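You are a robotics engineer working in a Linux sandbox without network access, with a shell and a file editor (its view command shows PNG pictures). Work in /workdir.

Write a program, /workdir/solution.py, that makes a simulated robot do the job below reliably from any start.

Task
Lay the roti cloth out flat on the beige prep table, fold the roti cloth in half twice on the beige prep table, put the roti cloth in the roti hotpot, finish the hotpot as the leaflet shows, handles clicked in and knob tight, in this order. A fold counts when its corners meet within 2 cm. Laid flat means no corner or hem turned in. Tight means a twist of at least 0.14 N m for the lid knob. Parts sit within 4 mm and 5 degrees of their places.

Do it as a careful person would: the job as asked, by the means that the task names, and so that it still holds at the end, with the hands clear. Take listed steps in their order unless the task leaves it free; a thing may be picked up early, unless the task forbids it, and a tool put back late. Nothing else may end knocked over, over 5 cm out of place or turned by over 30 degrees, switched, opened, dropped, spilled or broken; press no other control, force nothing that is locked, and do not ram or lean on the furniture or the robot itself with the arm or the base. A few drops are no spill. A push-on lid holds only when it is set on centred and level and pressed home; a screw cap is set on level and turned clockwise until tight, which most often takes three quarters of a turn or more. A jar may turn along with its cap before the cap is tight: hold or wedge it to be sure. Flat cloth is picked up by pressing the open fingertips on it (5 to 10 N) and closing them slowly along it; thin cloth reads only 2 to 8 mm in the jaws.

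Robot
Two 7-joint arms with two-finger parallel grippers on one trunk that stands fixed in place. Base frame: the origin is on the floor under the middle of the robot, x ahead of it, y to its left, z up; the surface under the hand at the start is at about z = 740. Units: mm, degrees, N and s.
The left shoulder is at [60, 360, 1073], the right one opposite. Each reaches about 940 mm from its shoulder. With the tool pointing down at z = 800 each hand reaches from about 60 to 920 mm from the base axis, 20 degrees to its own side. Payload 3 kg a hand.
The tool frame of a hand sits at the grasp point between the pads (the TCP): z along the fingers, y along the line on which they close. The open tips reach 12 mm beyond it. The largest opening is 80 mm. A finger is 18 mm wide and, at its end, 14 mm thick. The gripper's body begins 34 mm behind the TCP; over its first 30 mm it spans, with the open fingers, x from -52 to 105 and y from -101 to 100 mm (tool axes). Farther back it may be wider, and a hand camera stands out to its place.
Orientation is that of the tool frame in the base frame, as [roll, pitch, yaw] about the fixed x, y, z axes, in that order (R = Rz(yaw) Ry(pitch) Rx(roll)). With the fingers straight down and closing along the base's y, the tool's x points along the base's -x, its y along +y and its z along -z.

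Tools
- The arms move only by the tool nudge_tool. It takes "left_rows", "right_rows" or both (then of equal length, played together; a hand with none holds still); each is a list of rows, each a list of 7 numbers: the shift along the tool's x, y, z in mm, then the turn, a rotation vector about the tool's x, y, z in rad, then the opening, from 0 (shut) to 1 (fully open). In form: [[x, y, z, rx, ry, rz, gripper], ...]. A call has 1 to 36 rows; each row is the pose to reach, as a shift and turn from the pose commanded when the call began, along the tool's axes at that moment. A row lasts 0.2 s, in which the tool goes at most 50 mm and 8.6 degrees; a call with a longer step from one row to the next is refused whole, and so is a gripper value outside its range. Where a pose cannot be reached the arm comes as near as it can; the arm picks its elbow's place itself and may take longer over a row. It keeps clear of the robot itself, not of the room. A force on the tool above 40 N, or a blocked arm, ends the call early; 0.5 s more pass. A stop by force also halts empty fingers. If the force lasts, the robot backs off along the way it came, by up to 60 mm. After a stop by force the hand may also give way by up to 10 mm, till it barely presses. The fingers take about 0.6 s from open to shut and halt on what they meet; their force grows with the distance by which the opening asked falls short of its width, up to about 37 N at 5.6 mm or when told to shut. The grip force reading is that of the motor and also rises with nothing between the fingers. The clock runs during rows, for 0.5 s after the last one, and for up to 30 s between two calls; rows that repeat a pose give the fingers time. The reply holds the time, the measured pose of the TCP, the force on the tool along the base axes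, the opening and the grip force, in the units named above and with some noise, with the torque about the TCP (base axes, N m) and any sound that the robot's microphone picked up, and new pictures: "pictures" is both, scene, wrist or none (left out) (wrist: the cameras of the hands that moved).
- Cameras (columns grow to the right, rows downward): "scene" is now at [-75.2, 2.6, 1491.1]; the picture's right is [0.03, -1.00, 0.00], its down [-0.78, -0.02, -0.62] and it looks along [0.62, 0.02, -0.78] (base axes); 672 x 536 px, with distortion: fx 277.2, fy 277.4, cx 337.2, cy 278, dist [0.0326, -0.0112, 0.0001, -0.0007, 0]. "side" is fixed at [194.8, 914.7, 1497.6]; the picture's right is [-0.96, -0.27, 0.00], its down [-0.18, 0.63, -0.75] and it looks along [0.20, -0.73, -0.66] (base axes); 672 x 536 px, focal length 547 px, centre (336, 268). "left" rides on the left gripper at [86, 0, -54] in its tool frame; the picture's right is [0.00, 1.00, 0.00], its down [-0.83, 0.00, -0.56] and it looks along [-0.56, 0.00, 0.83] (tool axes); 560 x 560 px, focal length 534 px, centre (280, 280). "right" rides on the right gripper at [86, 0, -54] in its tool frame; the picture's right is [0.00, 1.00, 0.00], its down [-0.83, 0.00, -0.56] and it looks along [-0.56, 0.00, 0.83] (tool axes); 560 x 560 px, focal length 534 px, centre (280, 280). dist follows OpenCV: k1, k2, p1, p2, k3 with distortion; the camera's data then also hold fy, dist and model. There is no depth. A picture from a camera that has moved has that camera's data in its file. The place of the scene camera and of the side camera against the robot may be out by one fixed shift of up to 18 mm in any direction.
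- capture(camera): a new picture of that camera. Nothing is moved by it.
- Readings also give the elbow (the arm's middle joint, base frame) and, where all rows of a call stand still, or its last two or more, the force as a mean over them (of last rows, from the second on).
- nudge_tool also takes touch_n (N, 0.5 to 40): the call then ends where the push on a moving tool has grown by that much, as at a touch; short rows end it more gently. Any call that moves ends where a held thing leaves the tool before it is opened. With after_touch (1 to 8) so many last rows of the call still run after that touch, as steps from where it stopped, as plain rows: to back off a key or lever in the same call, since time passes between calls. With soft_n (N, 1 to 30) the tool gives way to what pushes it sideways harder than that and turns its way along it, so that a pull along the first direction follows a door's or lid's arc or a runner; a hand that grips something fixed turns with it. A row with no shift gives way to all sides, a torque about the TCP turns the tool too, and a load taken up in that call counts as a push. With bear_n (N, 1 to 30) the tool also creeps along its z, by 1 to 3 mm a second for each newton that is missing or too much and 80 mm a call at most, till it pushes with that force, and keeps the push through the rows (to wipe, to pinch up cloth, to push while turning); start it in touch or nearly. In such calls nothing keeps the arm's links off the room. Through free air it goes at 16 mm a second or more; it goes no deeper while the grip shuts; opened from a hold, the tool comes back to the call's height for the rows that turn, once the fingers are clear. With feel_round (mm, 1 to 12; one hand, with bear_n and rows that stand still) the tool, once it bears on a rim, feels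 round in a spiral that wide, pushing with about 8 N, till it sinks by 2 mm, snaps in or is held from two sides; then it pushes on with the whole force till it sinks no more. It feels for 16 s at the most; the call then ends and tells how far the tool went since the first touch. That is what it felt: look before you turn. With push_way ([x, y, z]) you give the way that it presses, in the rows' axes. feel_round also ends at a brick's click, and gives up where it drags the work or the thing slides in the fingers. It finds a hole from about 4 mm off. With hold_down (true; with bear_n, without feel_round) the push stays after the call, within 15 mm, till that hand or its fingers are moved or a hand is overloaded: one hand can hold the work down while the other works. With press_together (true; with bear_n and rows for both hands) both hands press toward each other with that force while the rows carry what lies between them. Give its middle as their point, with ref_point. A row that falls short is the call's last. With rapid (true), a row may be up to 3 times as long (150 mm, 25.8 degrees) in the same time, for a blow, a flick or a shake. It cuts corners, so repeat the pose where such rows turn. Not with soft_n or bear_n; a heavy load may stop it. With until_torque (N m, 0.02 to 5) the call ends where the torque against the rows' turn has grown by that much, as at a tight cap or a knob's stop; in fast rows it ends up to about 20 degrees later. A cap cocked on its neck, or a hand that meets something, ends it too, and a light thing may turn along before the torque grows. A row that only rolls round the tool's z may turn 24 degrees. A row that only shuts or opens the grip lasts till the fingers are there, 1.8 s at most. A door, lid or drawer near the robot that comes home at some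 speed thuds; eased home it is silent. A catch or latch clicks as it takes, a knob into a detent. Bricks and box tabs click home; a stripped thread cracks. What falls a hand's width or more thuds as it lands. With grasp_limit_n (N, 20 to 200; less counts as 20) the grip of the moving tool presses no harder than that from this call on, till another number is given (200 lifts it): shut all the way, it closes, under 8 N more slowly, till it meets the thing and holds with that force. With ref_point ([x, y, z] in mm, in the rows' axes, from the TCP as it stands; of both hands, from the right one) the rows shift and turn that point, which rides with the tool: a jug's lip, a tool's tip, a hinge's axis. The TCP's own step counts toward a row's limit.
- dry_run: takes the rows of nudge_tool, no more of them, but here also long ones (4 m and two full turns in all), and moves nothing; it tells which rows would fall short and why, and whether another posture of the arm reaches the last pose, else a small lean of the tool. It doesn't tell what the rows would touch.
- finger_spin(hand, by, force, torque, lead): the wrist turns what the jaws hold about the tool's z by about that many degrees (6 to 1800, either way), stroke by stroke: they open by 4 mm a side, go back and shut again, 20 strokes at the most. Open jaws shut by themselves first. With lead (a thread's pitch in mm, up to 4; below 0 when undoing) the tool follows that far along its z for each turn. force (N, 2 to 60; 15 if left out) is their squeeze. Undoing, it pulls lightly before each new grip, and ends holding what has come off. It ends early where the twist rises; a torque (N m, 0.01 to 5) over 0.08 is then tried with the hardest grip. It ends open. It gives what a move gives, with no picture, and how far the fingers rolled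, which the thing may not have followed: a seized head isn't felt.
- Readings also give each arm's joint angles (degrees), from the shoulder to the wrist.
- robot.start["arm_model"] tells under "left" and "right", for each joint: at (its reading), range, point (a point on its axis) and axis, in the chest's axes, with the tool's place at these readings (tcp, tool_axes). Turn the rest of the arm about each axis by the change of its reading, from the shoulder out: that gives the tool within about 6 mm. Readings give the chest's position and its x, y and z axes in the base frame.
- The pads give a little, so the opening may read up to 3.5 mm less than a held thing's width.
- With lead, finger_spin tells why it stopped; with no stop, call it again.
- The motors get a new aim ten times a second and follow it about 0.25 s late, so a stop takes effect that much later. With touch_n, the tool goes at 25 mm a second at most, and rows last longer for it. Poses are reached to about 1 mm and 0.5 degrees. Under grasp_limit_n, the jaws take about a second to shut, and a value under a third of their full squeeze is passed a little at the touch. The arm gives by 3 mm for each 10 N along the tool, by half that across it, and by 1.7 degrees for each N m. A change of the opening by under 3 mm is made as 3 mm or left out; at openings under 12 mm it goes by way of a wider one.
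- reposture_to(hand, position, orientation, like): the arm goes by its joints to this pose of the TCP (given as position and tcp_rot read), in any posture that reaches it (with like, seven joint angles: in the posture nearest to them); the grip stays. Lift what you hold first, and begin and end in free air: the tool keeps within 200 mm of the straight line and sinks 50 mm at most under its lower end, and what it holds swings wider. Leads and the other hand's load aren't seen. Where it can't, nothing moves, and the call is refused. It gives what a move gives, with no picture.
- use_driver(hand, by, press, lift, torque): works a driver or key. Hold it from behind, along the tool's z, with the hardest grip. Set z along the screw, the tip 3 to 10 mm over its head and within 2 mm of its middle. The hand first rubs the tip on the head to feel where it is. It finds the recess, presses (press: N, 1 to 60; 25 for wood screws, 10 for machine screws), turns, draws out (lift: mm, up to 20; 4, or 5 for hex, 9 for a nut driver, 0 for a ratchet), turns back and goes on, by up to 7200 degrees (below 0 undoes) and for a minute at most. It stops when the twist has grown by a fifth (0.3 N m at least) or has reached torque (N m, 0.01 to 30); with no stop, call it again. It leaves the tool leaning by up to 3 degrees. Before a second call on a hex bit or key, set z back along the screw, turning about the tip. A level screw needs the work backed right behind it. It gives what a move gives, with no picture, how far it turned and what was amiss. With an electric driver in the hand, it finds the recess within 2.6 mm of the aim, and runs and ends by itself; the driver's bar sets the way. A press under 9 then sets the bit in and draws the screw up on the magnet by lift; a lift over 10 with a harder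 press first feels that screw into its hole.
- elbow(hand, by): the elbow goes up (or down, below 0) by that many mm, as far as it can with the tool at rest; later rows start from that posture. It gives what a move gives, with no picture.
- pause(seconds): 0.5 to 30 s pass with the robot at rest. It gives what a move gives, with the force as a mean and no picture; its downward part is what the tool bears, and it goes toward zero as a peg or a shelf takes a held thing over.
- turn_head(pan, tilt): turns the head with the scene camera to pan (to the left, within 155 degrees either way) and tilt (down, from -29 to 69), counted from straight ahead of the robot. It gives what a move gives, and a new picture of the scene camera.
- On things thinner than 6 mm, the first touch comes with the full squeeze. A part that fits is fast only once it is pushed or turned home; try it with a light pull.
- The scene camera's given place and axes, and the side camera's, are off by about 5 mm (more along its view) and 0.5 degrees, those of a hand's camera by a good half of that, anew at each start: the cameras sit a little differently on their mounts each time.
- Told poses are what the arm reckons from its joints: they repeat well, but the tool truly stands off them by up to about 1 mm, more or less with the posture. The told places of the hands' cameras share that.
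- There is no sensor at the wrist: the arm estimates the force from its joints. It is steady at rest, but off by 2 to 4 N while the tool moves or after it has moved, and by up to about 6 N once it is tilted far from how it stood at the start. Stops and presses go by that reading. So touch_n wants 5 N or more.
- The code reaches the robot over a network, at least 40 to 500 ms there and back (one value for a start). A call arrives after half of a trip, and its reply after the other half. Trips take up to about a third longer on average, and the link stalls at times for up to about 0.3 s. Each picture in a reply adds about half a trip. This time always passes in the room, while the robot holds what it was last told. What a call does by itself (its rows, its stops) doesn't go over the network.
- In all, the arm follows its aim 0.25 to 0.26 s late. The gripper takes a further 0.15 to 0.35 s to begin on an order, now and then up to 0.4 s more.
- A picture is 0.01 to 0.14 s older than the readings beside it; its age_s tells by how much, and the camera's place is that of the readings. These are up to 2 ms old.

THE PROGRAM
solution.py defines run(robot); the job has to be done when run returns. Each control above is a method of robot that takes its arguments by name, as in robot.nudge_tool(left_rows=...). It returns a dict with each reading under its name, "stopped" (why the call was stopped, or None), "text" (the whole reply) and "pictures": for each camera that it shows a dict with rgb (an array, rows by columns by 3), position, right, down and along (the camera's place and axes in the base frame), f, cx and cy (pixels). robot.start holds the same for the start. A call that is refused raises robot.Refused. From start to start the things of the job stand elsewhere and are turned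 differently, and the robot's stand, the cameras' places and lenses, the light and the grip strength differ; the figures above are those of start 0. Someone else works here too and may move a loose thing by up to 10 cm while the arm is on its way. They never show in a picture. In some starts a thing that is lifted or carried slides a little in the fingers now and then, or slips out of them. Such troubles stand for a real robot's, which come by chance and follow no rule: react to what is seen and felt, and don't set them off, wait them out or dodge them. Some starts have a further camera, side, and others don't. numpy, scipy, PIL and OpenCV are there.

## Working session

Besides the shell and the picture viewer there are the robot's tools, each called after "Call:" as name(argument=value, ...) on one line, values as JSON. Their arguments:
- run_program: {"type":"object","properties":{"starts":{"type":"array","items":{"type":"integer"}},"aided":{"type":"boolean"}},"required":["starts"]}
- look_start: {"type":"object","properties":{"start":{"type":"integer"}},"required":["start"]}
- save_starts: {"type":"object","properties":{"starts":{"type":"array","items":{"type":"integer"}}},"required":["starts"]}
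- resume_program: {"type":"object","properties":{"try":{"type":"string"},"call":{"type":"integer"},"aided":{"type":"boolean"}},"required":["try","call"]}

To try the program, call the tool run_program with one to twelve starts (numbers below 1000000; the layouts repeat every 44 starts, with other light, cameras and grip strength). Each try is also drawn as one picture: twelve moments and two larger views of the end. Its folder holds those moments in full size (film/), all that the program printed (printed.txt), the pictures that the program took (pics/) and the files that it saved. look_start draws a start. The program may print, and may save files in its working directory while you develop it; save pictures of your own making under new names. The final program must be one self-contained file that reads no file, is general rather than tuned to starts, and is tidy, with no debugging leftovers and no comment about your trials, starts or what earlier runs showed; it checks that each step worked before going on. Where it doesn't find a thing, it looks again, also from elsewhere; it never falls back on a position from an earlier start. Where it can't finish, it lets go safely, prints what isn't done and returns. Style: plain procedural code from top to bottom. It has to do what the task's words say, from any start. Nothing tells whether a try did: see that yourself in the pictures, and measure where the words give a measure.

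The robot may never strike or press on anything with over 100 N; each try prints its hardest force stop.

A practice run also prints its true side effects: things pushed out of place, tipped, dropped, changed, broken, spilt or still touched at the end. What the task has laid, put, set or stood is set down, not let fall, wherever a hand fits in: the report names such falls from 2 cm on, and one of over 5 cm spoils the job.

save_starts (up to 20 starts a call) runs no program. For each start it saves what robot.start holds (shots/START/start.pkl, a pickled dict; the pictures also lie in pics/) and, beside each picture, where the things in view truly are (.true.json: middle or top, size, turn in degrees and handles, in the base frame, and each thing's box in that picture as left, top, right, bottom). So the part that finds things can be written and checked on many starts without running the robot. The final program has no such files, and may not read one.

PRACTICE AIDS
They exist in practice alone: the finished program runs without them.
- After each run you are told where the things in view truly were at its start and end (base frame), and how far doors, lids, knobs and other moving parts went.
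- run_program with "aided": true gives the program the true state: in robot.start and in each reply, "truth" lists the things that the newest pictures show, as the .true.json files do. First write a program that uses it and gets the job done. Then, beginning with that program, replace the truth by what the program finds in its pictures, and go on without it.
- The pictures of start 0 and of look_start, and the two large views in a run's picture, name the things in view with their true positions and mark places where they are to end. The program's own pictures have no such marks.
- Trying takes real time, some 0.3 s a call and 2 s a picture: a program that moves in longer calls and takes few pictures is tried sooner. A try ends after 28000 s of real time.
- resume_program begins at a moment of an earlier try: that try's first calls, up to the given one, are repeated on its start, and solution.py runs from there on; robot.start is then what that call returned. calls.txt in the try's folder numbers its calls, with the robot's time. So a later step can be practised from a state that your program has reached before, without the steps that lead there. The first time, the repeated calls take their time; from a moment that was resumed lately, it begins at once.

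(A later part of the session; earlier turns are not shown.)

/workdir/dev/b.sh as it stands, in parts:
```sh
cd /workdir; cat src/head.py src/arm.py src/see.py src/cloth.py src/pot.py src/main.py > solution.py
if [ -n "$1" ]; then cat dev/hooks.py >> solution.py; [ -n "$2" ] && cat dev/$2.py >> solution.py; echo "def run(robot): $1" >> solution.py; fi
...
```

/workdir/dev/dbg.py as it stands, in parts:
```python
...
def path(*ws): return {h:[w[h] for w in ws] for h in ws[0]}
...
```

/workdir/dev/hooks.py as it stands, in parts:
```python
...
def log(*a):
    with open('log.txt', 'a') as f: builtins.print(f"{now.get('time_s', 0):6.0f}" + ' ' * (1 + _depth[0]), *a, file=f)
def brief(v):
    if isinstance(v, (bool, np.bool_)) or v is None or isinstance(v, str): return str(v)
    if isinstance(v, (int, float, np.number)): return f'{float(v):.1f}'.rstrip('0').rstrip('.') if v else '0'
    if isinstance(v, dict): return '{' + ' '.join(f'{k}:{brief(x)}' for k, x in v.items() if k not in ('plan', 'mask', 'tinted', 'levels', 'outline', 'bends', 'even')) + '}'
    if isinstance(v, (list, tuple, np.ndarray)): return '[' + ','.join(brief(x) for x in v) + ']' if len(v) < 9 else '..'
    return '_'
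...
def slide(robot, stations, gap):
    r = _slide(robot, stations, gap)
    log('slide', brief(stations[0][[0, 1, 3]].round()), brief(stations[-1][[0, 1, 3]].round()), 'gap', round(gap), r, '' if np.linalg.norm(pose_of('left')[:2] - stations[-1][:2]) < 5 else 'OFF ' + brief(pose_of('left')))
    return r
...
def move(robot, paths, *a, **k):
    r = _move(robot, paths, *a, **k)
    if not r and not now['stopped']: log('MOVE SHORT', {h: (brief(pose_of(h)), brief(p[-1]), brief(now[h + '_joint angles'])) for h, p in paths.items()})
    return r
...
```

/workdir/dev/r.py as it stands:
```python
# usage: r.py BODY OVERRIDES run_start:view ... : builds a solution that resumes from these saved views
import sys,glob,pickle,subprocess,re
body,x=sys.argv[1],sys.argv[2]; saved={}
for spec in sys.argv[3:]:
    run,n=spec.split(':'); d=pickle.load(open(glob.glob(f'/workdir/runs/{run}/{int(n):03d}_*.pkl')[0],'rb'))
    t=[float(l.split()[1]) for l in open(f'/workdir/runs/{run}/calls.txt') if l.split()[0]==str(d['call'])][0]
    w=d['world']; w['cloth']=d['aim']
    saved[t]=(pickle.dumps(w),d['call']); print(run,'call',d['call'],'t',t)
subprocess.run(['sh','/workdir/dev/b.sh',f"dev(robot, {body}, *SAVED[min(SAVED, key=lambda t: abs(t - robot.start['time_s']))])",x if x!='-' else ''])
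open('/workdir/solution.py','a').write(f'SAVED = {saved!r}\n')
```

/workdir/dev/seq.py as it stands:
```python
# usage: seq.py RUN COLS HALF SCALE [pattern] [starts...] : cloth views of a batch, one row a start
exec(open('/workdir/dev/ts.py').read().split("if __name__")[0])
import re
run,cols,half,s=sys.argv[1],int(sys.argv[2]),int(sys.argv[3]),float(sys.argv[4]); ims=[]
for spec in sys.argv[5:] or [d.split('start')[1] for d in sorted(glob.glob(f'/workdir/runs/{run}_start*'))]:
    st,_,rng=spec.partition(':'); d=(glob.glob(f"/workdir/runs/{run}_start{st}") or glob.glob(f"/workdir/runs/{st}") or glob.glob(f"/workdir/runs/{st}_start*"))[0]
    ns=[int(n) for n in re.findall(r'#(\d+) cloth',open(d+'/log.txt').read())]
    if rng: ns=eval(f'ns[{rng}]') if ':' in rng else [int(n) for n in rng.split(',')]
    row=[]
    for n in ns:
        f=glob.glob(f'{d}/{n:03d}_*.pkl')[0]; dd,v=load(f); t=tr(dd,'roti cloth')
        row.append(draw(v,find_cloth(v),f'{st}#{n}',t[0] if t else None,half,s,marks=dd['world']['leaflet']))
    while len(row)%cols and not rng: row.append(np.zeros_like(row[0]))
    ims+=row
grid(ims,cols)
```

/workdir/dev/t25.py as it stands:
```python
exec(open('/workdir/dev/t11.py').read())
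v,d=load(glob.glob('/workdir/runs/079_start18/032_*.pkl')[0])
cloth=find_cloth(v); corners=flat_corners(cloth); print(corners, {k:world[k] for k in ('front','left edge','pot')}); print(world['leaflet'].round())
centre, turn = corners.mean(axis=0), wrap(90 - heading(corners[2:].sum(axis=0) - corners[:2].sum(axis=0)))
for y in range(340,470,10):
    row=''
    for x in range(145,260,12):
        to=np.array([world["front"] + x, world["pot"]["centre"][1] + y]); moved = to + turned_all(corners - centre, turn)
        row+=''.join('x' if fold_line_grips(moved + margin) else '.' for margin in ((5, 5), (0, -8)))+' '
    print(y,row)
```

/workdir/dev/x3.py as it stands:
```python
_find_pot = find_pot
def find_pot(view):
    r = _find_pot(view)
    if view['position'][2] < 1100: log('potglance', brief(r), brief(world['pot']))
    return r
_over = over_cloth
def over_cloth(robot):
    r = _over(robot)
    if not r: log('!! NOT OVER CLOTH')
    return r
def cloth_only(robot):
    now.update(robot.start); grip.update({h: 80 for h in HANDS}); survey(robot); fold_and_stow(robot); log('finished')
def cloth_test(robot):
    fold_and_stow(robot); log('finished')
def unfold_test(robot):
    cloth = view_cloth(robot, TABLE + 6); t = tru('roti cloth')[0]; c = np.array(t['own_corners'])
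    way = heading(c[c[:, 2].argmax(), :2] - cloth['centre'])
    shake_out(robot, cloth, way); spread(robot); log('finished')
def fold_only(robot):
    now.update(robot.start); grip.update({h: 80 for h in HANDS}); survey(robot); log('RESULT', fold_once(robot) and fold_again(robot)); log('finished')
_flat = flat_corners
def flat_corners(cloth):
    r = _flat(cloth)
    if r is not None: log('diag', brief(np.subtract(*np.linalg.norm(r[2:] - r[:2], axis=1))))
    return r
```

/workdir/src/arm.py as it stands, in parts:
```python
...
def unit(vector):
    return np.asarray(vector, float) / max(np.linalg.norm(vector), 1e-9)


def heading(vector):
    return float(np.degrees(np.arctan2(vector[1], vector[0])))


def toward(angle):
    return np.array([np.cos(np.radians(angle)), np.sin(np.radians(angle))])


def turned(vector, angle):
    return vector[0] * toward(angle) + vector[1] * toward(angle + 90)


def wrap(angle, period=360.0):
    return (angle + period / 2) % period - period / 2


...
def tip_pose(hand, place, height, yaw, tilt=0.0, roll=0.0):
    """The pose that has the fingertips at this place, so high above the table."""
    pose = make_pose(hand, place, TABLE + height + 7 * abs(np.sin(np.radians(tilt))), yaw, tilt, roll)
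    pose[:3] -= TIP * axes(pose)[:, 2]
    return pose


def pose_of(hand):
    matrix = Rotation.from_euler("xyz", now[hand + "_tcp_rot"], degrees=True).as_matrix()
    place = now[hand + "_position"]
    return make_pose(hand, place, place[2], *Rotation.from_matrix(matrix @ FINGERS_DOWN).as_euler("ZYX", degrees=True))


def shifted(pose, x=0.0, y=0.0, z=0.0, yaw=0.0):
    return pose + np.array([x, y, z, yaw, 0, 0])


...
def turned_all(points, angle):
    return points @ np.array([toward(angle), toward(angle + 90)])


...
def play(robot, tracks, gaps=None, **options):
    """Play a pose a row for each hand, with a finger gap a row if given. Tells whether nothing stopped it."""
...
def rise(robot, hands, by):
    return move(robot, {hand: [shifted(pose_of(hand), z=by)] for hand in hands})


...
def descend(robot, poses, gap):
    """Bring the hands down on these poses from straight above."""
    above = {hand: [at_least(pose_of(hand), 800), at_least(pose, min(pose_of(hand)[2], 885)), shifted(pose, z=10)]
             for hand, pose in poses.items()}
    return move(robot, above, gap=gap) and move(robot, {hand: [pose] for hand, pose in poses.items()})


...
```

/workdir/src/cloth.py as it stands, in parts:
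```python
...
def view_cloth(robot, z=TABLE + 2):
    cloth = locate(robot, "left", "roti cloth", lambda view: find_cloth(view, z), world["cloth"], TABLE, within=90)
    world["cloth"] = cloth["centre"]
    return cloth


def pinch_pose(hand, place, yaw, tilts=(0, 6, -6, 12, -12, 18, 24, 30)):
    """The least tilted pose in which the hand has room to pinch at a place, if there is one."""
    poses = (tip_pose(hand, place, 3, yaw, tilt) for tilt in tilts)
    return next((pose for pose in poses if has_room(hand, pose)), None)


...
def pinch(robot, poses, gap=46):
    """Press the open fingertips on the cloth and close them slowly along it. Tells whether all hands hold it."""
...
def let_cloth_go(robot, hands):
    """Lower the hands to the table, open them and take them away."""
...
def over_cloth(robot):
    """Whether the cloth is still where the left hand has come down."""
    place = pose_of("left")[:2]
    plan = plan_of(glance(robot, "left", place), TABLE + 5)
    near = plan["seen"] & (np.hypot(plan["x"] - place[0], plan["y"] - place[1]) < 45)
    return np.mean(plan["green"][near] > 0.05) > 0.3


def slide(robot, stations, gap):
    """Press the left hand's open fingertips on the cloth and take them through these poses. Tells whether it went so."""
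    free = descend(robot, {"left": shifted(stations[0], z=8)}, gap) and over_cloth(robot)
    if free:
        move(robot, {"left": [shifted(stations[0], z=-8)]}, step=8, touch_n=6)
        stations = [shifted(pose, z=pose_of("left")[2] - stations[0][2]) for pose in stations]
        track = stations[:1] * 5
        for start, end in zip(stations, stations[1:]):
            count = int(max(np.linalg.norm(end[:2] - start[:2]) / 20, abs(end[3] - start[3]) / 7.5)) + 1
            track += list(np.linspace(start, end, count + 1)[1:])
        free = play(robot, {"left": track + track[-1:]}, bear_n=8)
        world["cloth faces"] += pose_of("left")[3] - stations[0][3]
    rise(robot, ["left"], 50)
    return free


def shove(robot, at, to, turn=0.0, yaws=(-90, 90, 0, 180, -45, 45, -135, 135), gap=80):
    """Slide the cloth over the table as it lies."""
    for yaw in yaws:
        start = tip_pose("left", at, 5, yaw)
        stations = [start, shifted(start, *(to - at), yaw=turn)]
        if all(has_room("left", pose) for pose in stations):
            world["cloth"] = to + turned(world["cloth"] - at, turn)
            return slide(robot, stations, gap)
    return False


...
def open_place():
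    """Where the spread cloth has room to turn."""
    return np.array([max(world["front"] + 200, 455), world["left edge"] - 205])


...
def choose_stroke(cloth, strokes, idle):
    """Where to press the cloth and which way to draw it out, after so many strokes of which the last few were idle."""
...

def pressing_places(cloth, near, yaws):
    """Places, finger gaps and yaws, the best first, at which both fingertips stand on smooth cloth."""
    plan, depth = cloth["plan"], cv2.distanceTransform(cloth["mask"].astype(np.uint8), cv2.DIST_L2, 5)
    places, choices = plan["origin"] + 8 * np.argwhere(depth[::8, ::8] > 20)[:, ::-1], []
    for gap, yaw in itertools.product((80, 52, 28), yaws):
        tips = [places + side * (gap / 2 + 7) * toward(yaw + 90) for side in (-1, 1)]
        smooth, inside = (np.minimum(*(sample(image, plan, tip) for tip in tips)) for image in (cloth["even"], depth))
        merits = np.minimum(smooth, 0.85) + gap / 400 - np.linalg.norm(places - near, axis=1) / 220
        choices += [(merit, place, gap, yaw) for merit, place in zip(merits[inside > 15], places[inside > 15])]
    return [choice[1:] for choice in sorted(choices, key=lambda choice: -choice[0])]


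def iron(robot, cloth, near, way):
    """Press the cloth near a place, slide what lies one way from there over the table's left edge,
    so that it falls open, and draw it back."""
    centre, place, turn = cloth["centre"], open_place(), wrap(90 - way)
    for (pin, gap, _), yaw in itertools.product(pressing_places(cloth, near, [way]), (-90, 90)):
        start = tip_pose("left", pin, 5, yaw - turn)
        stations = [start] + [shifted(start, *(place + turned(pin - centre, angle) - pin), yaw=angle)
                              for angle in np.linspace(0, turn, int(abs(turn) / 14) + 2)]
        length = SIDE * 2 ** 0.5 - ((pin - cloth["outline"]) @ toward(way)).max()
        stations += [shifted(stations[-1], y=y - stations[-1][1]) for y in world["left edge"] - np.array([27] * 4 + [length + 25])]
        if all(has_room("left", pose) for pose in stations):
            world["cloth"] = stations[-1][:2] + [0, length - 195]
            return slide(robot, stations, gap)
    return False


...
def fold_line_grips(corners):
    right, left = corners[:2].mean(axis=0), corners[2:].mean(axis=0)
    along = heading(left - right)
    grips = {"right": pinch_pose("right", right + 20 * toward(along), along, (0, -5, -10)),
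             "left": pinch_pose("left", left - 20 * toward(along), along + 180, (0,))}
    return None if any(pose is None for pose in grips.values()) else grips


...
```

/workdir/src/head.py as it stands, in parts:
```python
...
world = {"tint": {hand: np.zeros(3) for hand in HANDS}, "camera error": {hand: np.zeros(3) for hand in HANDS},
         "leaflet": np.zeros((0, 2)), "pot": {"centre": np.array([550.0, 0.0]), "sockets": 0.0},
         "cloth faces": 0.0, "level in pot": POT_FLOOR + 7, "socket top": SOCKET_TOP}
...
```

View /workdir/dev/v.png

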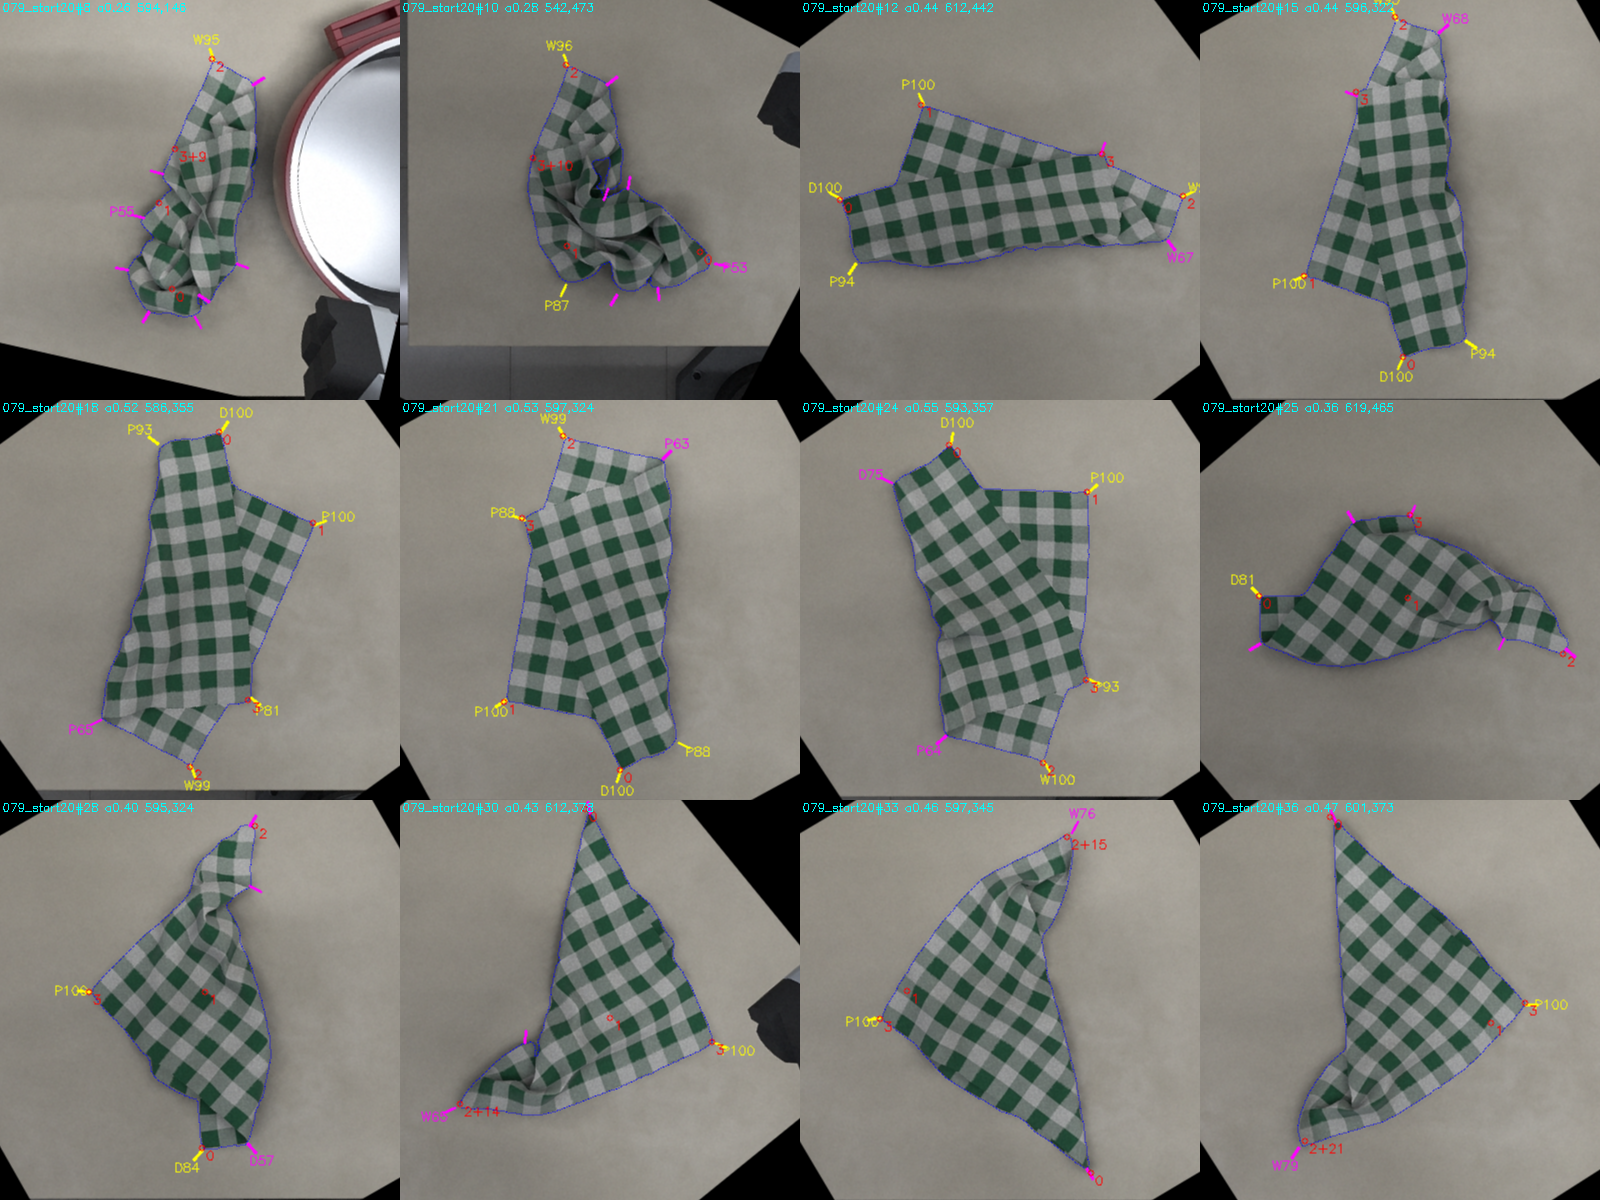

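```bash
cd /workdir; cat dev/area.py; for r in 068 069 070 071 072 073 074 078 079; do python3 dev/area.py $r 2>/dev/null | cut -c1-170; done
```

```text
import sys,glob,re
for d in sorted(glob.glob(f'/workdir/runs/{sys.argv[1]}_*'),key=lambda d:int(d.split('start')[1])):
    s=open(d+'/log.txt').read()
    print(d.split('start')[1].rjust(3),' '.join(m[0] or m[1].replace('shake_out','D').replace('fold_once','| F1').replace('fold_again','F2').replace('stow ','S') for m in re.findall(r'cloth a=0?(\S+)|(shake_out|fold_once|fold_again|stow |OFF|MOVE SHORT|!!|GiveUp|Stopped.*|Traceback|finished)',s)),'t=',s.strip().split('\n')[-1].split()[0])
 44 !! t= 139
 45 !! !! t= 135
 46 !! !! t= 163
 47 !! !! !! t= 154
 49 GiveUp t= 108
 50 !! !! t= 136
 51 !! t= 131
 53  t= 147
 10 !! !! !! !! MOVE SHORT !! !! !! finished t= 259
 12 !! !! !! !! MOVE SHORT !! !! !! !! finished t= 272
 46 !! !! !! !! !! !! !! !! finished t= 325
 50 !! !! MOVE SHORT !! !! !! !! !! !! !! !! !! !! !! !! !! GiveUp t= 407
  2 | F1 .28 .36 .39 .39 .62 .98 .49 F2 .49 .49 .25 .25 .25 .24 !! !! .19 Stopped: the cloth doesn't lie folded in the hotpot. Not done: put the cloth in the hotpot, clic
  3 | F1 .25 .33 .52 .74 .98 .98 .51 F2 .51 .49 !! .25 .25 .25 .24 .22 !! !! !! !! MOVE SHORT !! !! !! finished t= 611
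  4 | F1 .36 .40 .55 .97 .50 F2 .50 .50 .25 .25 .25 .25 .21 !! !! MOVE SHORT !! !! !! !! !! finished t= 525
  5 | F1 .36 .61 .96 .96 .50 F2 .50 .48 !! .25 .25 .25 .23 .19 !! !! !! !! !! !! !! finished t= 599
  7 | F1 .33 .43 .86 .99 .99 .50 F2 .50 .49 .25 .25 .25 .24 .21 !! !! !! MOVE SHORT !! !! !! !! !! !! finished t= 563
 11 | F1 .31 .40 .61 .99 .99 .51 F2 .51 .50 !! .26 .26 .26 .25 .21 !! MOVE SHORT !! !! !! !! !! finished t= 551
 22 | F1 .29 .43 .92 .94 .97 .97 .96 .99 .99 .99 .50 F2 .50 .48 .25 .25 .25 .24 .20 !! !! !! !! MOVE SHORT !! !! !! finished t= 731
 29 | F1 .36 .36 .48 .73 .74 .98 .50 F2 .50 .47 !! .25 .25 .25 .23 .20 !! !! !! !! !! MOVE SHORT !! !! !! finished t= 561
  3 .49 t= 242
  2 | F1 .28 .37 .60 .97 .50 F2 .50 !! OFF .50 .50 .25 .25 .26 .23 GiveUp t= 340
  3 | F1 .25 .36 .48 .83 .97 .98 .96 .98 .99 .98 .96 .98 1.00 .51 F2 .51 .49 .26 .26 .26 .25 .22 finished t= 516
  6 | F1 .29 .40 .64 1.00 | F1 1.00 1.00 .50 F2 .51 .49 .25 .25 .25 .25 .21 finished t= 301
  8 | F1 .32 .48 .77 .97 !! OFF | F1 .97 !! OFF | F1 .97 .97 .97 .98 .98 .95 .99 .99 GiveUp t= 285
 13 | F1 .30 .32 .77 .99 1.00 .51 F2 .51 .48 .25 .25 .26 .24 .21 finished t= 289
 16 | F1 .33 .38 .65 1.00 1.00 .51 F2 .51 .49 .25 .25 .26 .25 .22 finished t= 294
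 17 | F1 .32 .38 .75 !! OFF .75 .96 .97 !! OFF .97 .97 !! OFF .98 .50 F2 .50 .48 .25 | F1 .26 .25 .26 .26 OFF .26 .26 .26 .26 .26 .25 .26 .25 .26 .25 .26 .26 .26 .26 .25 
 19 GiveUp t= 34
 22 | F1 .29 .42 .86 .94 .98 .50 F2 .50 .49 .25 .25 .25 .24 MOVE SHORT MOVE SHORT MOVE SHORT MOVE SHORT MOVE SHORT MOVE SHORT MOVE SHORT MOVE SHORT .20 GiveUp t= 330
 24 | F1 .24 .38 .54 .99 .50 F2 .50 .50 .25 .25 .26 .25 .21 GiveUp t= 305
  8  t= 288
  8 !! !! !! !! !! !! !! !! !! !! !! !! !! !! !! !! !! !! !! !! !! !! !! !! !! !! !! !! !! !! t= 269
  1 | F1 .32 .30 .42 .60 .95 .49 .50 F2 .50 .50 .48 .26 S .26 .26 .23 .22 | F1 .25 D .34 .38 .75 1.00 .50 F2 .51 .47 .26 S .26 .26 .23 .21 !! !! MOVE SHORT !! finished t=
  2 | F1 .28 .33 .52 .61 .61 .98 .49 F2 .50 .47 .26 S .26 .26 .23 .21 !! !! !! finished t= 607
  8 | F1 .32 .48 .81 .99 .99 .50 F2 .50 .48 .25 S .25 .26 .25 .21 !! MOVE SHORT !! !! Stopped: the lid can't be gripped. Not done: put the lid on, screw the knob tight. t
  9 | F1 .29 .45 .95 .49 F2 .49 .47 .25 S .25 .25 .24 .22 !! !! MOVE SHORT !! finished t= 527
 10 | F1 .33 .44 .72 .97 .50 F2 .50 .49 .26 S .27 .27 .25 .22 !! !! MOVE SHORT !! !! finished t= 559
 12 | F1 .34 .56 .96 .96 .50 F2 .50 .48 .26 S .26 .26 .25 .21 !! !! !! !! finished t= 573
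 17 | F1 .31 .37 .74 .97 .96 .92 .98 .50 .50 .51 F2 .51 .51 .48 .26 S .26 .26 .23 .18 | F1 .20 D .47 .47 .71 .97 .50 F2 .50 .47 .26 S .26 .26 .23 .21 !! !! !! !! finished
 19 | F1 .26 .33 .44 .99 .49 F2 .49 !! OFF .50 .49 .25 S .26 .25 .25 .22 !! !! !! !! !! !! finished t= 585
 22 | F1 .29 .43 .86 .97 .98 .50 F2 .50 .49 .25 S .25 .25 .24 .22 | F1 .23 D .37 .51 .49 .52 .51 .53 D .42 .46 .56 .55 .60 .77 .91 .97 .50 F2 .50 .48 .25 S .25 .25 .23 .2
 24 | F1 .24 .40 .94 .97 .49 F2 .49 .47 .25 .25 .25 S .25 .26 .23 .19 !! MOVE SHORT !! !! finished t= 638
  1 | F1 .32 .29 .46 .95 .97 .98 .98 .50 F2 .50 .48 .26 S .26 .26 .23 .19 finished t= 343
 10 | F1 .33 .47 .64 1.00 1.00 .50 F2 .51 .49 .26 S .26 .26 .25 .22 finished t= 306
 14 | F1 .28 .51 .96 .98 .96 .49 F2 .49 .50 .26 S .26 .26 .24 .21 finished t= 296
 15 | F1 .39 .56 .93 .96 .49 F2 .49 .47 .25 S .25 .25 .23 .21 finished t= 289
 18 | F1 .34 .42 .54 .87 .93 .96 .94 .95 .98 | F1 .98 | F1 .97 | F1 .98 GiveUp t= 248
 20 | F1 .26 .28 .44 .44 .52 .53 .55 D .36 .40 .43 .46 .47 D .31 .31 .29 .30 .28 D .29 .29 .30 .32 .31 D .23 .24 .24 .24 .24 D .17 .17 .18 GiveUp t= 941
 21 | F1 .37 .58 .93 .97 !! .98 .49 F2 .50 .48 .26 S .26 .26 .25 .22 finished t= 315
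 23 | F1 .33 .59 .94 .98 .50 F2 .50 .47 .25 S .25 .25 .23 .19 finished t= 289
 25 | F1 .38 .56 .94 .99 .99 .50 F2 .51 .48 .25 S .25 .25 .23 .20 finished t= 327
 26 | F1 .31 .30 .38 .51 .98 | F1 .98 | F1 .98 .98 .99 | F1 .98 .50 F2 .50 .48 .26 S .26 .26 .23 .18 finished t= 465
```

```bash
cd /workdir; ls runs | tail -62 | tr '\n' ' '; for d in runs/075* runs/076* runs/077*; do echo $d; grep -E "cloth a=|pinch|-> (True|False) gaps|shake|finished|GiveUp" $d/log.txt | cut -c1-75 | head -30; done
```

```text
066_start3 066_start4 066_start5 066_start7 066_start8 067_start10 068_start44 068_start45 068_start46 068_start47 068_start49 068_start50 068_start51 068_start53 069_start10 069_start12 069_start46 069_start50 070_start11 070_start2 070_start22 070_start29 070_start3 070_start4 070_start5 070_start7 071_start3 072_start13 072_start16 072_start17 072_start19 072_start2 072_start22 072_start24 072_start3 072_start6 072_start8 073_start8 074_start8 075_start17 076_start17 077_start24 078_start1 078_start10 078_start12 078_start17 078_start19 078_start2 078_start22 078_start24 078_start8 078_start9 079_start1 079_start10 079_start14 079_start15 079_start18 079_start20 079_start21 079_start23 079_start25 079_start26 runs/075_start17
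   312  #1 cloth a=0.25 [458,250] P65 D100 P100 W95 box [139.4,137.8,130.4]
   312  shake_out (call 124)
   312   pinch {left:[406.4,255.1,755,-4.1,0,0]} (call 124)
   324    -> True gaps 1.9 50.0
   346   #2 cloth a=0.34 [476,339] P52 D99 box [223,149,90] ('[[407,447,745
   376   #4 cloth a=0.48 [455,316] D100 W76 box [288.6,139.5,258.9] ('[[481
   404   #7 cloth a=0.49 [451,235] W63 P60 D100 box [284.9,151.1,172.4] ('[
   438   #10 cloth a=0.48 [454,243] P58 D100 W90 box [285.8,148.8,3.1] ('[[
   473   #13 cloth a=0.48 [458,228] W92 D100 box [286,149.3,173.4] ('[[305,
   508   #16 cloth a=0.48 [459,245] P57 D100 D61 W92 box [283.3,147.6,-4.9]
   508   shake_out (call 188)
   508    pinch {left:[529.4,188.7,755,-210,0,0]} (call 188)
   525     -> True gaps 3.3 50.0
   550   #17 cloth a=0.27 [473,315] P99 W61 box [130.3,230.3,-44.2] ('[[390
   582   #20 cloth a=0.27 [454,233] P85 D58 box [127.1,230.4,77.8] ('[[486,
   617   #23 cloth a=0.27 [455,218] P87 W80 W68 W76 D52 box [126.7,230.3,-9
   636   #25 cloth a=0.27 [386,397] P75 W67 W68 box [123.6,232.2,-73.8] ('[
   668   #28 cloth a=0.28 [458,234] W64 W79 W60 W61 box [124.8,234.7,83.8] 
   668   shake_out (call 241)
   668    pinch {left:[535.7,247.4,755,-180,0,0]} (call 241)
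   686     -> True gaps 3.0 50.0
   710   #29 cloth a=0.29 [474,305] W84 W100 D100 P66 box [146,216.6,127.2]
   736   #31 cloth a=0.28 [454,360] P56 P85 W100 D100 box [178.4,167.1,199.
   768   #34 cloth a=0.27 [457,221] P68 W100 D100 box [138.9,217.9,79.2] ('
   791   #36 cloth a=0.29 [389,379] P77 W100 D100 box [239.8,124.2,16] ('[[
   823   #39 cloth a=0.28 [459,230] D100 P81 W100 P66 box [239.6,123.2,175.
   823   shake_out (call 292)
   823    pinch {left:[538.2,242.6,755,-170,0,0]} (call 292)
   836     -> True gaps 2.2 50.0
   863   #40 cloth a=0.28 [467,305] P70 W90 W76 D100 W61 P54 box [179.1,158
runs/076_start17
   240  #1 cloth a=0.50 [455,225] D100 P98 W100 P100 box [273.8,138.9,89.5]
   240  shake_out (call 97)
   240   pinch {left:[500.4,126.7,755,-64.9,0,0]} (call 97)
   256    -> True gaps 2.2 50.0
   279   #2 cloth a=0.35 [425,343] D90 P100 P100 W82 box [155.9,255.3,46.3]
   314   #4 cloth a=0.38 [464,286] P70 D62 P99 P100 box [155.9,276.9,188.8]
   343   #7 cloth a=0.38 [453,233] D68 P100 P100 P99 box [157.6,287.5,98.5]
   377   #10 cloth a=0.39 [458,253] P100 P100 P100 box [284.3,161.4,358.2] 
   411   #13 cloth a=0.39 [455,234] D61 P100 P100 P100 box [161.2,284,99.6]
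   411   shake_out (call 151)
   411    pinch {left:[567.9,210.1,755,-200,0,0]} (call 151)
   428     -> True gaps 3.0 50.0
   454   #14 cloth a=0.26 [483,344] D57 W80 P92 D63 box [102.6,255.8,176.4]
   482   #17 cloth a=0.38 [450,221] W80 P74 P100 box [252.9,170.4,24.3] ('[
   499   #19 cloth a=0.42 [463,347] P62 P100 box [248.9,196.1,23.5] ('[[313
   532   #21 cloth a=0.96 [445,356] D100 P100 W100 P100 box [277.2,277.7,-1
   532  finished
runs/077_start24
   300  #1 cloth a=0.23 [593,-88] D97 box [139,137.9,92.4] ('[[519,-24,754]
   300  shake_out (call 108)
   300   pinch {left:[588.9,-93.1,771,0,0,0]} (call 108)
   317    -> True gaps 1.7 49.6
   344   #2 cloth a=0.26 [548,378] W53 P79 P90 W88 box [207,129.3,91.4] ('[
   368   #4 cloth a=0.34 [547,349] P100 W67 P100 W62 box [276.4,122.3,99.3]
   400   #7 cloth a=0.38 [543,270] P100 W100 W97 box [271.1,156.4,0.9] ('[[
   420   #9 cloth a=0.39 [557,405] P100 W100 P66 W96 box [272.2,156.7,1.7] 
   452   #11 cloth a=0.48 [550,331] P100 P69 P97 W98 box [254.6,205.1,-123.
   452   shake_out (call 157)
   452    pinch {left:[635.2,402.7,755,-170,0,0]} (call 157)
   464     -> True gaps 7.8 49.6
   488   #12 cloth a=0.40 [573,389] P85 W100 box [249,175,-119.7] ('[[593,3
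   523   #15 cloth a=0.96 [558,366] P100 D100 P100 W100 box [287.7,265.2,-8
   523  finished
```

```bash
cd /workdir; cp -r src old/src_079; python3 - <<'E'
import sys; sys.path.insert(0,'/workdir/dev'); from ed import *
f='src/cloth.py'
sub(f,'''take them through these poses. Tells whether it went so."""
    free = descend(robot, {"left": shifted(stations[0], z=8)}, gap) and over_cloth(robot)
    if free:
''','''take them through these poses."""
    if descend(robot, {"left": shifted(stations[0], z=8)}, gap) and over_cloth(robot):
''')
sub(f,'''        free = play(robot, {"left": track + track[-1:]}, bear_n=8)''','''        play(robot, {"left": track + track[-1:]}, bear_n=8)''')
sub(f,'''    rise(robot, ["left"], 50)
    return free
''','''    rise(robot, ["left"], 50)
''')
sub(f,'''"""Slide the cloth over the table as it lies."""''','''"""Slide the cloth over the table as it lies. Tells whether the hand had room to."""''')
sub(f,'''            world["cloth"] = to + turned(world["cloth"] - at, turn)
            return slide(robot, stations, gap)
''','''            world["cloth"] = to + turned(world["cloth"] - at, turn)
            slide(robot, stations, gap)
            return True
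''')
sub(f,'''            world["cloth"] = stations[-1][:2] + [0, length - 195]
            return slide(robot, stations, gap)
    return False
''','''            world["cloth"] = stations[-1][:2] + [0, length - 195]
            return slide(robot, stations, gap)
''')
sub(f,'''        moved = to + turned_all(corners - centre, turn)
        if all(fold_line_grips(moved + margin) for margin in ((5, 5), (0, -8))):
            lead = 60 * unit(to - centre)
            return shove(robot, centre + lead, to + turned(lead, turn), turn)
    return False
''','''        moved, lead = to + turned_all(corners - centre, turn), 60 * unit(to - centre)
        if all(fold_line_grips(moved + margin) for margin in ((5, 5), (0, -8))) and shove(robot, centre + lead, to + turned(lead, turn), turn):
            return True
    return False
''')
sub(f,'''def pressing_places(cloth, near, yaws):''','''def pressing_places(cloth, near, yaws, gaps=(80, 52, 28)):''')
sub(f,'''itertools.product((80, 52, 28), yaws)''','''itertools.product(gaps, yaws)''')
sub(f,'''def iron(robot, cloth, near, way):''','''def iron(robot, cloth, near, way, **options):''')
sub(f,'''pressing_places(cloth, near, [way]), (-90, 90))''','''pressing_places(cloth, near, [way], **options), (-90, 90))''')
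sub(f,'''def pressing_places(''','''def free_corner(cloth):
    """The corner that comes next counterclockwise from the right, where a stroke leaves what it has pressed."""
    tips = [bend["tip"] for bend in cloth["bends"] if bend["fit"] > 0.85]
    return min(tips, key=lambda tip: (heading(tip - cloth["centre"]) + 60) % 360, default=None)


def pressing_places(''')
E
cat >> dev/x3.py <<'E'
def corner_test(robot):
    for k in range(3):
        cloth = view_cloth(robot); tip = free_corner(cloth)
        if cloth['area'] > 0.7 or tip is None: break
        log('corner', brief(tip)); iron(robot, cloth, tip, heading(cloth['centre'] - tip), gaps=[28])
    else: view_cloth(robot)
    log('finished')
E
sed -i "s/'gap', round(gap), r, /'gap', round(gap), /" dev/hooks.py
python3 dev/t25.py >/dev/null; python3 dev/r.py corner_test x3 079_start20:12 079_start20:18 079_start20:21 079_start20:24 079_start20:30
```

```text
1334 solution.py
079_start20 call 34 t 78.2
079_start20 call 56 t 137.5
079_start20 call 68 t 171.0
079_start20 call 79 t 204.7
079_start20 call 110 t 301.0
```

Call:
resume_program(try="079_start20", call=34, aided=true)

```text
start 20: the program ran to its end; ended at 170 s after 33 calls; force stops 0; side effects: none; picture: runs/080_start20/film.png
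truly, at the start (base frame, mm): roti cloth middle [582.0, 149.0, 756.0], its own corners [[505.0, 175.0, 741.0], [591.0, 188.0, 741.0], [735.0, 135.0, 741.0], [645.0, 172.0, 750.0]], 26% lying open; beige prep table top [795.0, -130.0, 740.0], turned -90.0 degrees; roti hotpot top [620.0, -54.0, 752.0], turned 111.0 degrees; roti hotpot middle [620.0, -54.0, 775.0], turned 111.0 degrees; hotpot lid middle [565.0, -646.0, 758.0], turned 50.0 degrees; lid knob middle [514.0, -337.0, 758.0], turned -95.0 degrees; hotpot handle middle [562.0, -342.0, 778.0], turned -95.0 degrees; hotpot handle middle [626.0, -348.0, 778.0], turned -95.0 degrees; handle tray middle [574.0, -343.0, 750.0], turned -95.0 degrees; hotpot leaflet middle [957.0, 45.0, 873.0], turned -86.0 degrees
truly, at the end (base frame, mm): roti cloth middle [556.0, 448.0, 742.0], its own corners [[506.0, 636.0, 741.0], [717.0, 498.0, 741.0], [595.0, 251.0, 741.0], [554.0, 467.0, 747.0]], 80% lying open; roti hotpot top [620.0, -54.0, 752.0], turned 111.0 degrees; roti hotpot middle [620.0, -54.0, 775.0], turned 111.0 degrees; hotpot lid middle [565.0, -646.0, 758.0], turned 50.0 degrees; lid knob middle [514.0, -337.0, 758.0], turned -95.0 degrees; hotpot handle middle [562.0, -342.0, 778.0], turned -95.0 degrees; hotpot handle middle [626.0, -348.0, 778.0], turned -95.0 degrees; handle tray middle [574.0, -343.0, 750.0], turned -95.0 degrees
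```

Call:
resume_program(try="079_start20", call=56, aided=true)

```text
start 20: the program ran to its end; ended at 225 s after 32 calls; force stops 0; side effects: none; picture: runs/081_start20/film.png
truly, at the start (base frame, mm): roti cloth middle [582.0, 149.0, 756.0], its own corners [[505.0, 175.0, 741.0], [591.0, 188.0, 741.0], [735.0, 135.0, 741.0], [645.0, 172.0, 750.0]], 26% lying open; beige prep table top [795.0, -130.0, 740.0], turned -90.0 degrees; roti hotpot top [620.0, -54.0, 752.0], turned 111.0 degrees; roti hotpot middle [620.0, -54.0, 775.0], turned 111.0 degrees; hotpot lid middle [565.0, -646.0, 758.0], turned 50.0 degrees; lid knob middle [514.0, -337.0, 758.0], turned -95.0 degrees; hotpot handle middle [562.0, -342.0, 778.0], turned -95.0 degrees; hotpot handle middle [626.0, -348.0, 778.0], turned -95.0 degrees; handle tray middle [574.0, -343.0, 750.0], turned -95.0 degrees; hotpot leaflet middle [957.0, 45.0, 873.0], turned -86.0 degrees
truly, at the end (base frame, mm): roti cloth middle [577.0, 438.0, 744.0], its own corners [[525.0, 616.0, 743.0], [700.0, 508.0, 741.0], [600.0, 255.0, 741.0], [669.0, 391.0, 743.0]], 58% lying open; beige prep table top [795.0, -130.0, 740.0], turned -90.0 degrees; roti hotpot top [620.0, -54.0, 752.0], turned 111.0 degrees; roti hotpot middle [620.0, -54.0, 775.0], turned 111.0 degrees; hotpot lid middle [565.0, -646.0, 758.0], turned 50.0 degrees; lid knob middle [514.0, -337.0, 758.0], turned -95.0 degrees; hotpot handle middle [562.0, -342.0, 778.0], turned -95.0 degrees; hotpot handle middle [626.0, -348.0, 778.0], turned -95.0 degrees; handle tray middle [574.0, -343.0, 750.0], turned -95.0 degrees
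```

Call:
resume_program(try="079_start20", call=79, aided=true)

```text
start 20: the program ran to its end; ended at 295 s after 34 calls; force stops 0; side effects: none; picture: runs/082_start20/film.png
truly, at the start (base frame, mm): roti cloth middle [582.0, 149.0, 756.0], its own corners [[505.0, 175.0, 741.0], [591.0, 188.0, 741.0], [735.0, 135.0, 741.0], [645.0, 172.0, 750.0]], 26% lying open; beige prep table top [795.0, -130.0, 740.0], turned -90.0 degrees; roti hotpot top [620.0, -54.0, 752.0], turned 111.0 degrees; roti hotpot middle [620.0, -54.0, 775.0], turned 111.0 degrees; hotpot lid middle [565.0, -646.0, 758.0], turned 50.0 degrees; lid knob middle [514.0, -337.0, 758.0], turned -95.0 degrees; hotpot handle middle [562.0, -342.0, 778.0], turned -95.0 degrees; hotpot handle middle [626.0, -348.0, 778.0], turned -95.0 degrees; handle tray middle [574.0, -343.0, 750.0], turned -95.0 degrees; hotpot leaflet middle [957.0, 45.0, 873.0], turned -86.0 degrees
truly, at the end (base frame, mm): roti cloth middle [576.0, 448.0, 742.0], its own corners [[472.0, 624.0, 741.0], [713.0, 502.0, 741.0], [596.0, 251.0, 741.0], [667.0, 447.0, 744.0]], 63% lying open; roti hotpot top [620.0, -54.0, 752.0], turned 111.0 degrees; roti hotpot middle [620.0, -54.0, 775.0], turned 111.0 degrees; hotpot lid middle [565.0, -646.0, 758.0], turned 50.0 degrees; lid knob middle [514.0, -337.0, 758.0], turned -95.0 degrees; hotpot handle middle [562.0, -342.0, 778.0], turned -95.0 degrees; hotpot handle middle [626.0, -348.0, 778.0], turned -95.0 degrees; handle tray middle [574.0, -343.0, 750.0], turned -95.0 degrees
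  return _methods._mean(a, axis=axis, dtype=dtype,
  ret = ret.dtype.type(ret / rcount)
```

```bash
cd /workdir; for r in 080 081 082; do cut -c1-150 runs/${r}_start20/log.txt; done; python3 dev/seq.py x 4 200 0.9 080_start20 081_start20 082_start20
```

```text
    79  #1 cloth a=0.44 [613,442] W94 P100 D100 P90 W67 box [158.3,329.9,-83.9] ('[[612,602,741],[707,521,741],[616,259,741],[658,340,745]]', 0.45, 77
    79  corner [706.7,518]
   104  slide [654,466,39] [589,326,-90] gap 28 
   110  #4 cloth a=0.50 [596,388] D99 P98 P79 W100 P100 box [163.9,326.9,-224.7] ('[[728,283,741],[603,252,741],[458,488,741],[514,438,743]]', 0.51, 7
   110  corner [728.6,280.5]
   131  slide [692,329,-39] [611,310,-90] gap 28 
   137  #7 cloth a=0.54 [588,431] P92 D57 W100 P100 D100 box [161.3,337.7,-268.9] ('[[604,256,741],[497,330,741],[545,600,741],[517,513,744]]', 0.55, 
   137  corner [545.1,597.4]
   162  slide [573,563,-76] [578,292,90] gap 28 
   170  #9 cloth a=0.78 [564,449] W100 P100 D100 box [275.7,281.3,-121.6] ('[[506,636,741],[717,498,741],[595,251,741],[554,467,747]]', 0.8, 757.0) (c
   170  finished
   170  END cpu 6 {left:[-1.1,-2.3,-3.6] right:[0,0,0]}
   139  #1 cloth a=0.52 [587,355] P100 D100 P95 P62 W99 P85 box [165.6,323.1,166.9] ('[[755,336,741],[664,242,741],[420,365,741],[487,307,745]]', 0.53
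   139  corner [662,240.9]
   160  slide [642,286,-57] [605,301,-90] gap 28 
   166  #4 cloth a=0.60 [602,402] D100 D83 W59 W100 P100 box [216.5,303.5,124.7] ('[[773,338,741],[602,256,741],[444,476,741],[503,399,745]]', 0.62, 7
   166  corner [771.7,335.2]
   189  slide [693,390,-21] [619,346,-90] gap 28 
   193  #6 cloth a=0.61 [603,442] D88 W100 P100 D99 box [225.6,308.7,53.6] ('[[602,255,741],[464,405,741],[628,624,741],[556,525,747]]', 0.63, 758.0) 
   193  corner [627.7,620.1]
   222  slide [635,572,82] [582,299,-90] gap 28 
   225  #8 cloth a=0.58 [581,437] W95 P82 P100 D99 D73 box [195.8,356.7,-82.4] ('[[525,616,743],[700,508,741],[600,255,741],[669,391,743]]', 0.58, 767
   225  finished
   225  END cpu 8 {left:[-1.1,-2.3,-3.6] right:[0,0,0]}
   206  #1 cloth a=0.55 [594,358] P100 D100 D75 P61 W100 P95 box [187.4,316.8,192.3] ('[[749,409,741],[702,271,741],[431,315,741],[514,272,744]]', 0.5
   206  corner [701.1,269.4]
   228  slide [668,306,-39] [604,300,-90] gap 28 
   234  #4 cloth a=0.59 [590,398] D100 D63 P66 W100 P100 box [205.4,314.2,133] ('[[754,336,741],[601,256,741],[428,468,741],[482,382,745]]', 0.6, 759.
   234  corner [754.3,333.5]
   257  slide [702,377,-21] [618,317,-90] gap 28 
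   263  #7 cloth a=0.56 [596,433] P62 W66 W100 P100 D100 box [186.2,352.9,85.2] ('[[600,254,742],[472,381,741],[612,619,741],[547,522,747]]', 0.57, 75
   263  corner [611.1,615.5]
   292  slide [624,574,85] [581,293,-90] gap 28 
   295  #9 cloth a=0.61 [582,446] W100 P100 box [276.6,280.6,-115.9] ('[[472,624,741],[713,502,741],[596,251,741],[667,447,744]]', 0.63, 756.0) (call 
   295  finished
   295  END cpu 8 {left:[-1.1,-2.3,-3.6] right:[0,0,0]}
```

View /workdir/dev/v.png

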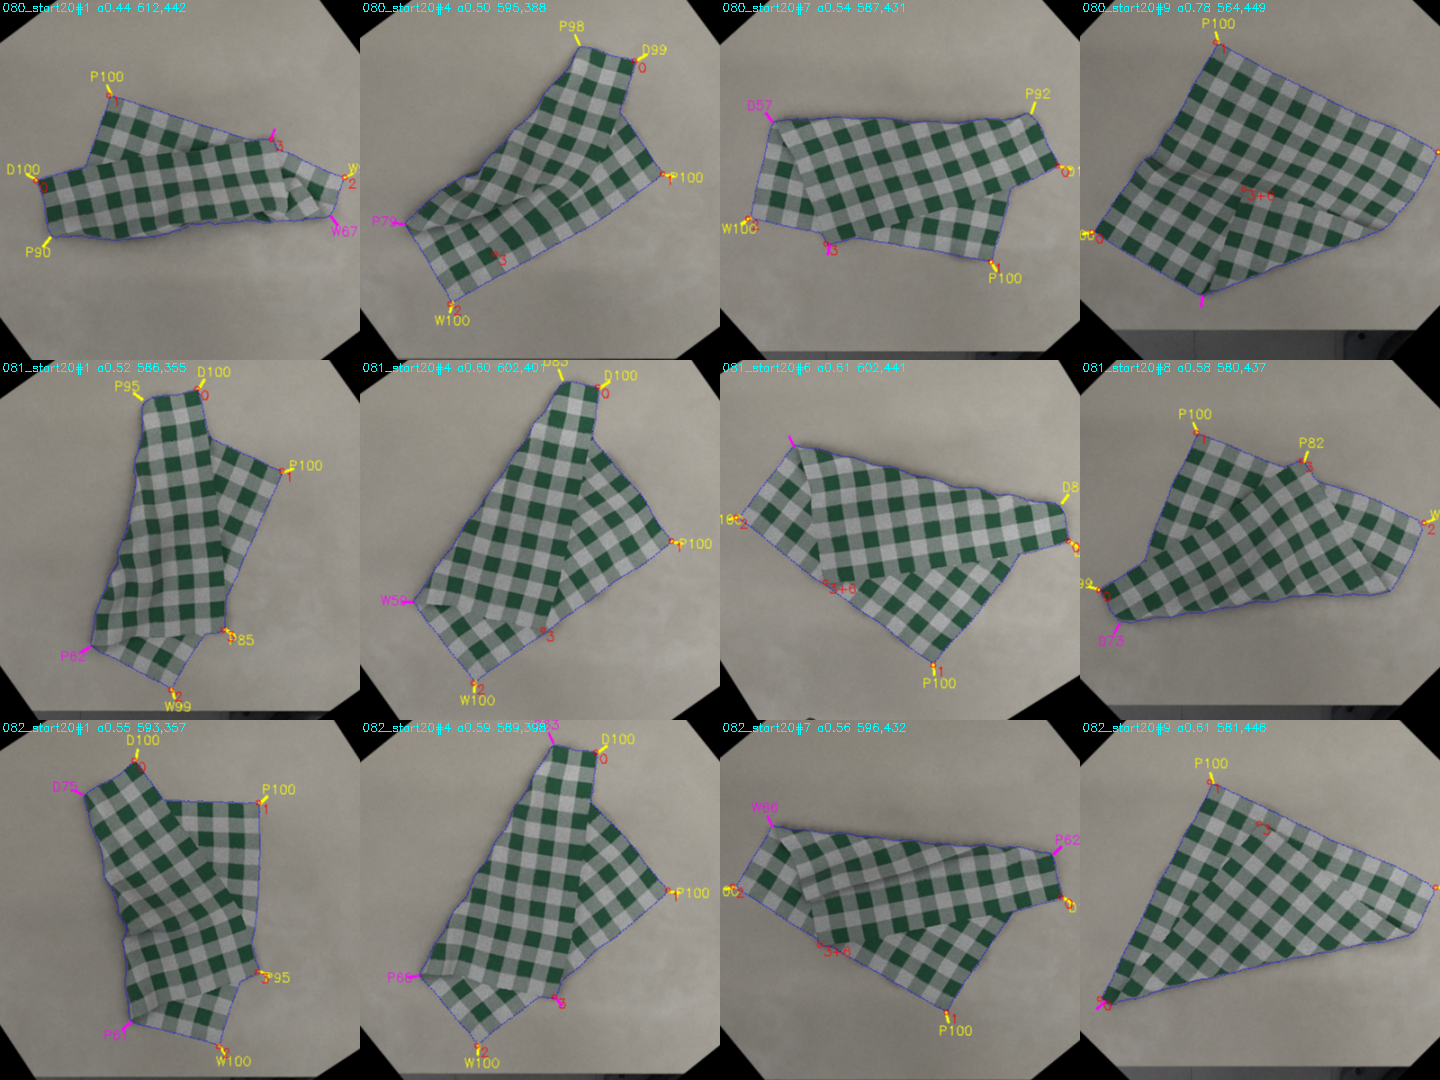

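```bash
cd /workdir; python3 - <<'E'
import sys; sys.path.insert(0,'/workdir/dev'); from ed import *
f='src/cloth.py'
sub(f,'''def pressing_places(cloth, near, yaws, gaps=(80, 52, 28)):''','''def pressing_places(cloth, near, yaws):''')
sub(f,'''itertools.product(gaps, yaws)''','''itertools.product((80, 52, 28), yaws)''')
sub(f,'''def iron(robot, cloth, near, way, **options):''','''def iron(robot, cloth, near, way):''')
sub(f,'''[way], **options), (-90, 90))''','''[way]), (-90, 90))''')
E
cat >> dev/x3.py <<'E'
def lift_out(robot, cloth, tip, out):
    poses = [pinch_pose("left", tip - inset * toward(out), out + yaw) for inset in (40, 60) for yaw in (90, -90, 60, -60, 120, -120)]
    pose, place = next((pose for pose in poses if pose is not None), None), open_place()
    if pose is not None and pinch(robot, {"left": pose}, gap=36):
        yaw = 0 if wrap(pose[3] - out) > 0 else 180
        lay = [tip_pose("left", place + [0, y], height, yaw) for y, height in ((130, 360), (130, 300), (60, 160), (-90, 25), (-130, 15))]
        move(robot, {"left": [shifted(pose_of("left"), z=150), lay[0]]}, step=25, hold=5)
        look_side(robot)
        move(robot, {"left": lay[1:]}, step=20)
        world["cloth"] = place
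    let_cloth_go(robot, ["left"])
def look_side(robot):
    robot.capture(camera='scene')
def corner_test(robot):
    cloth = view_cloth(robot); best = max(cloth['bends'], key=lambda b: b['fit'] - np.linalg.norm(b['tip'] - cloth['centre']) / 2000)
    log('corner', brief(best['tip'])); lift_out(robot, cloth, best['tip'], best['out'])
    area = 0
    for k in range(3):
        cloth = view_cloth(robot)
        if cloth['area'] > 0.75: break
        iron(robot, cloth, *choose_stroke(cloth, k, 0))
    else: view_cloth(robot)
    log('finished')
E
python3 dev/r.py corner_test x3 079_start20:12 079_start20:18 079_start20:21 079_start20:24 079_start20:30 079_start20:36
```

```text
1357 solution.py
079_start20 call 34 t 78.2
079_start20 call 56 t 137.5
079_start20 call 68 t 171.0
079_start20 call 79 t 204.7
079_start20 call 110 t 301.0
079_start20 call 132 t 367.3
```

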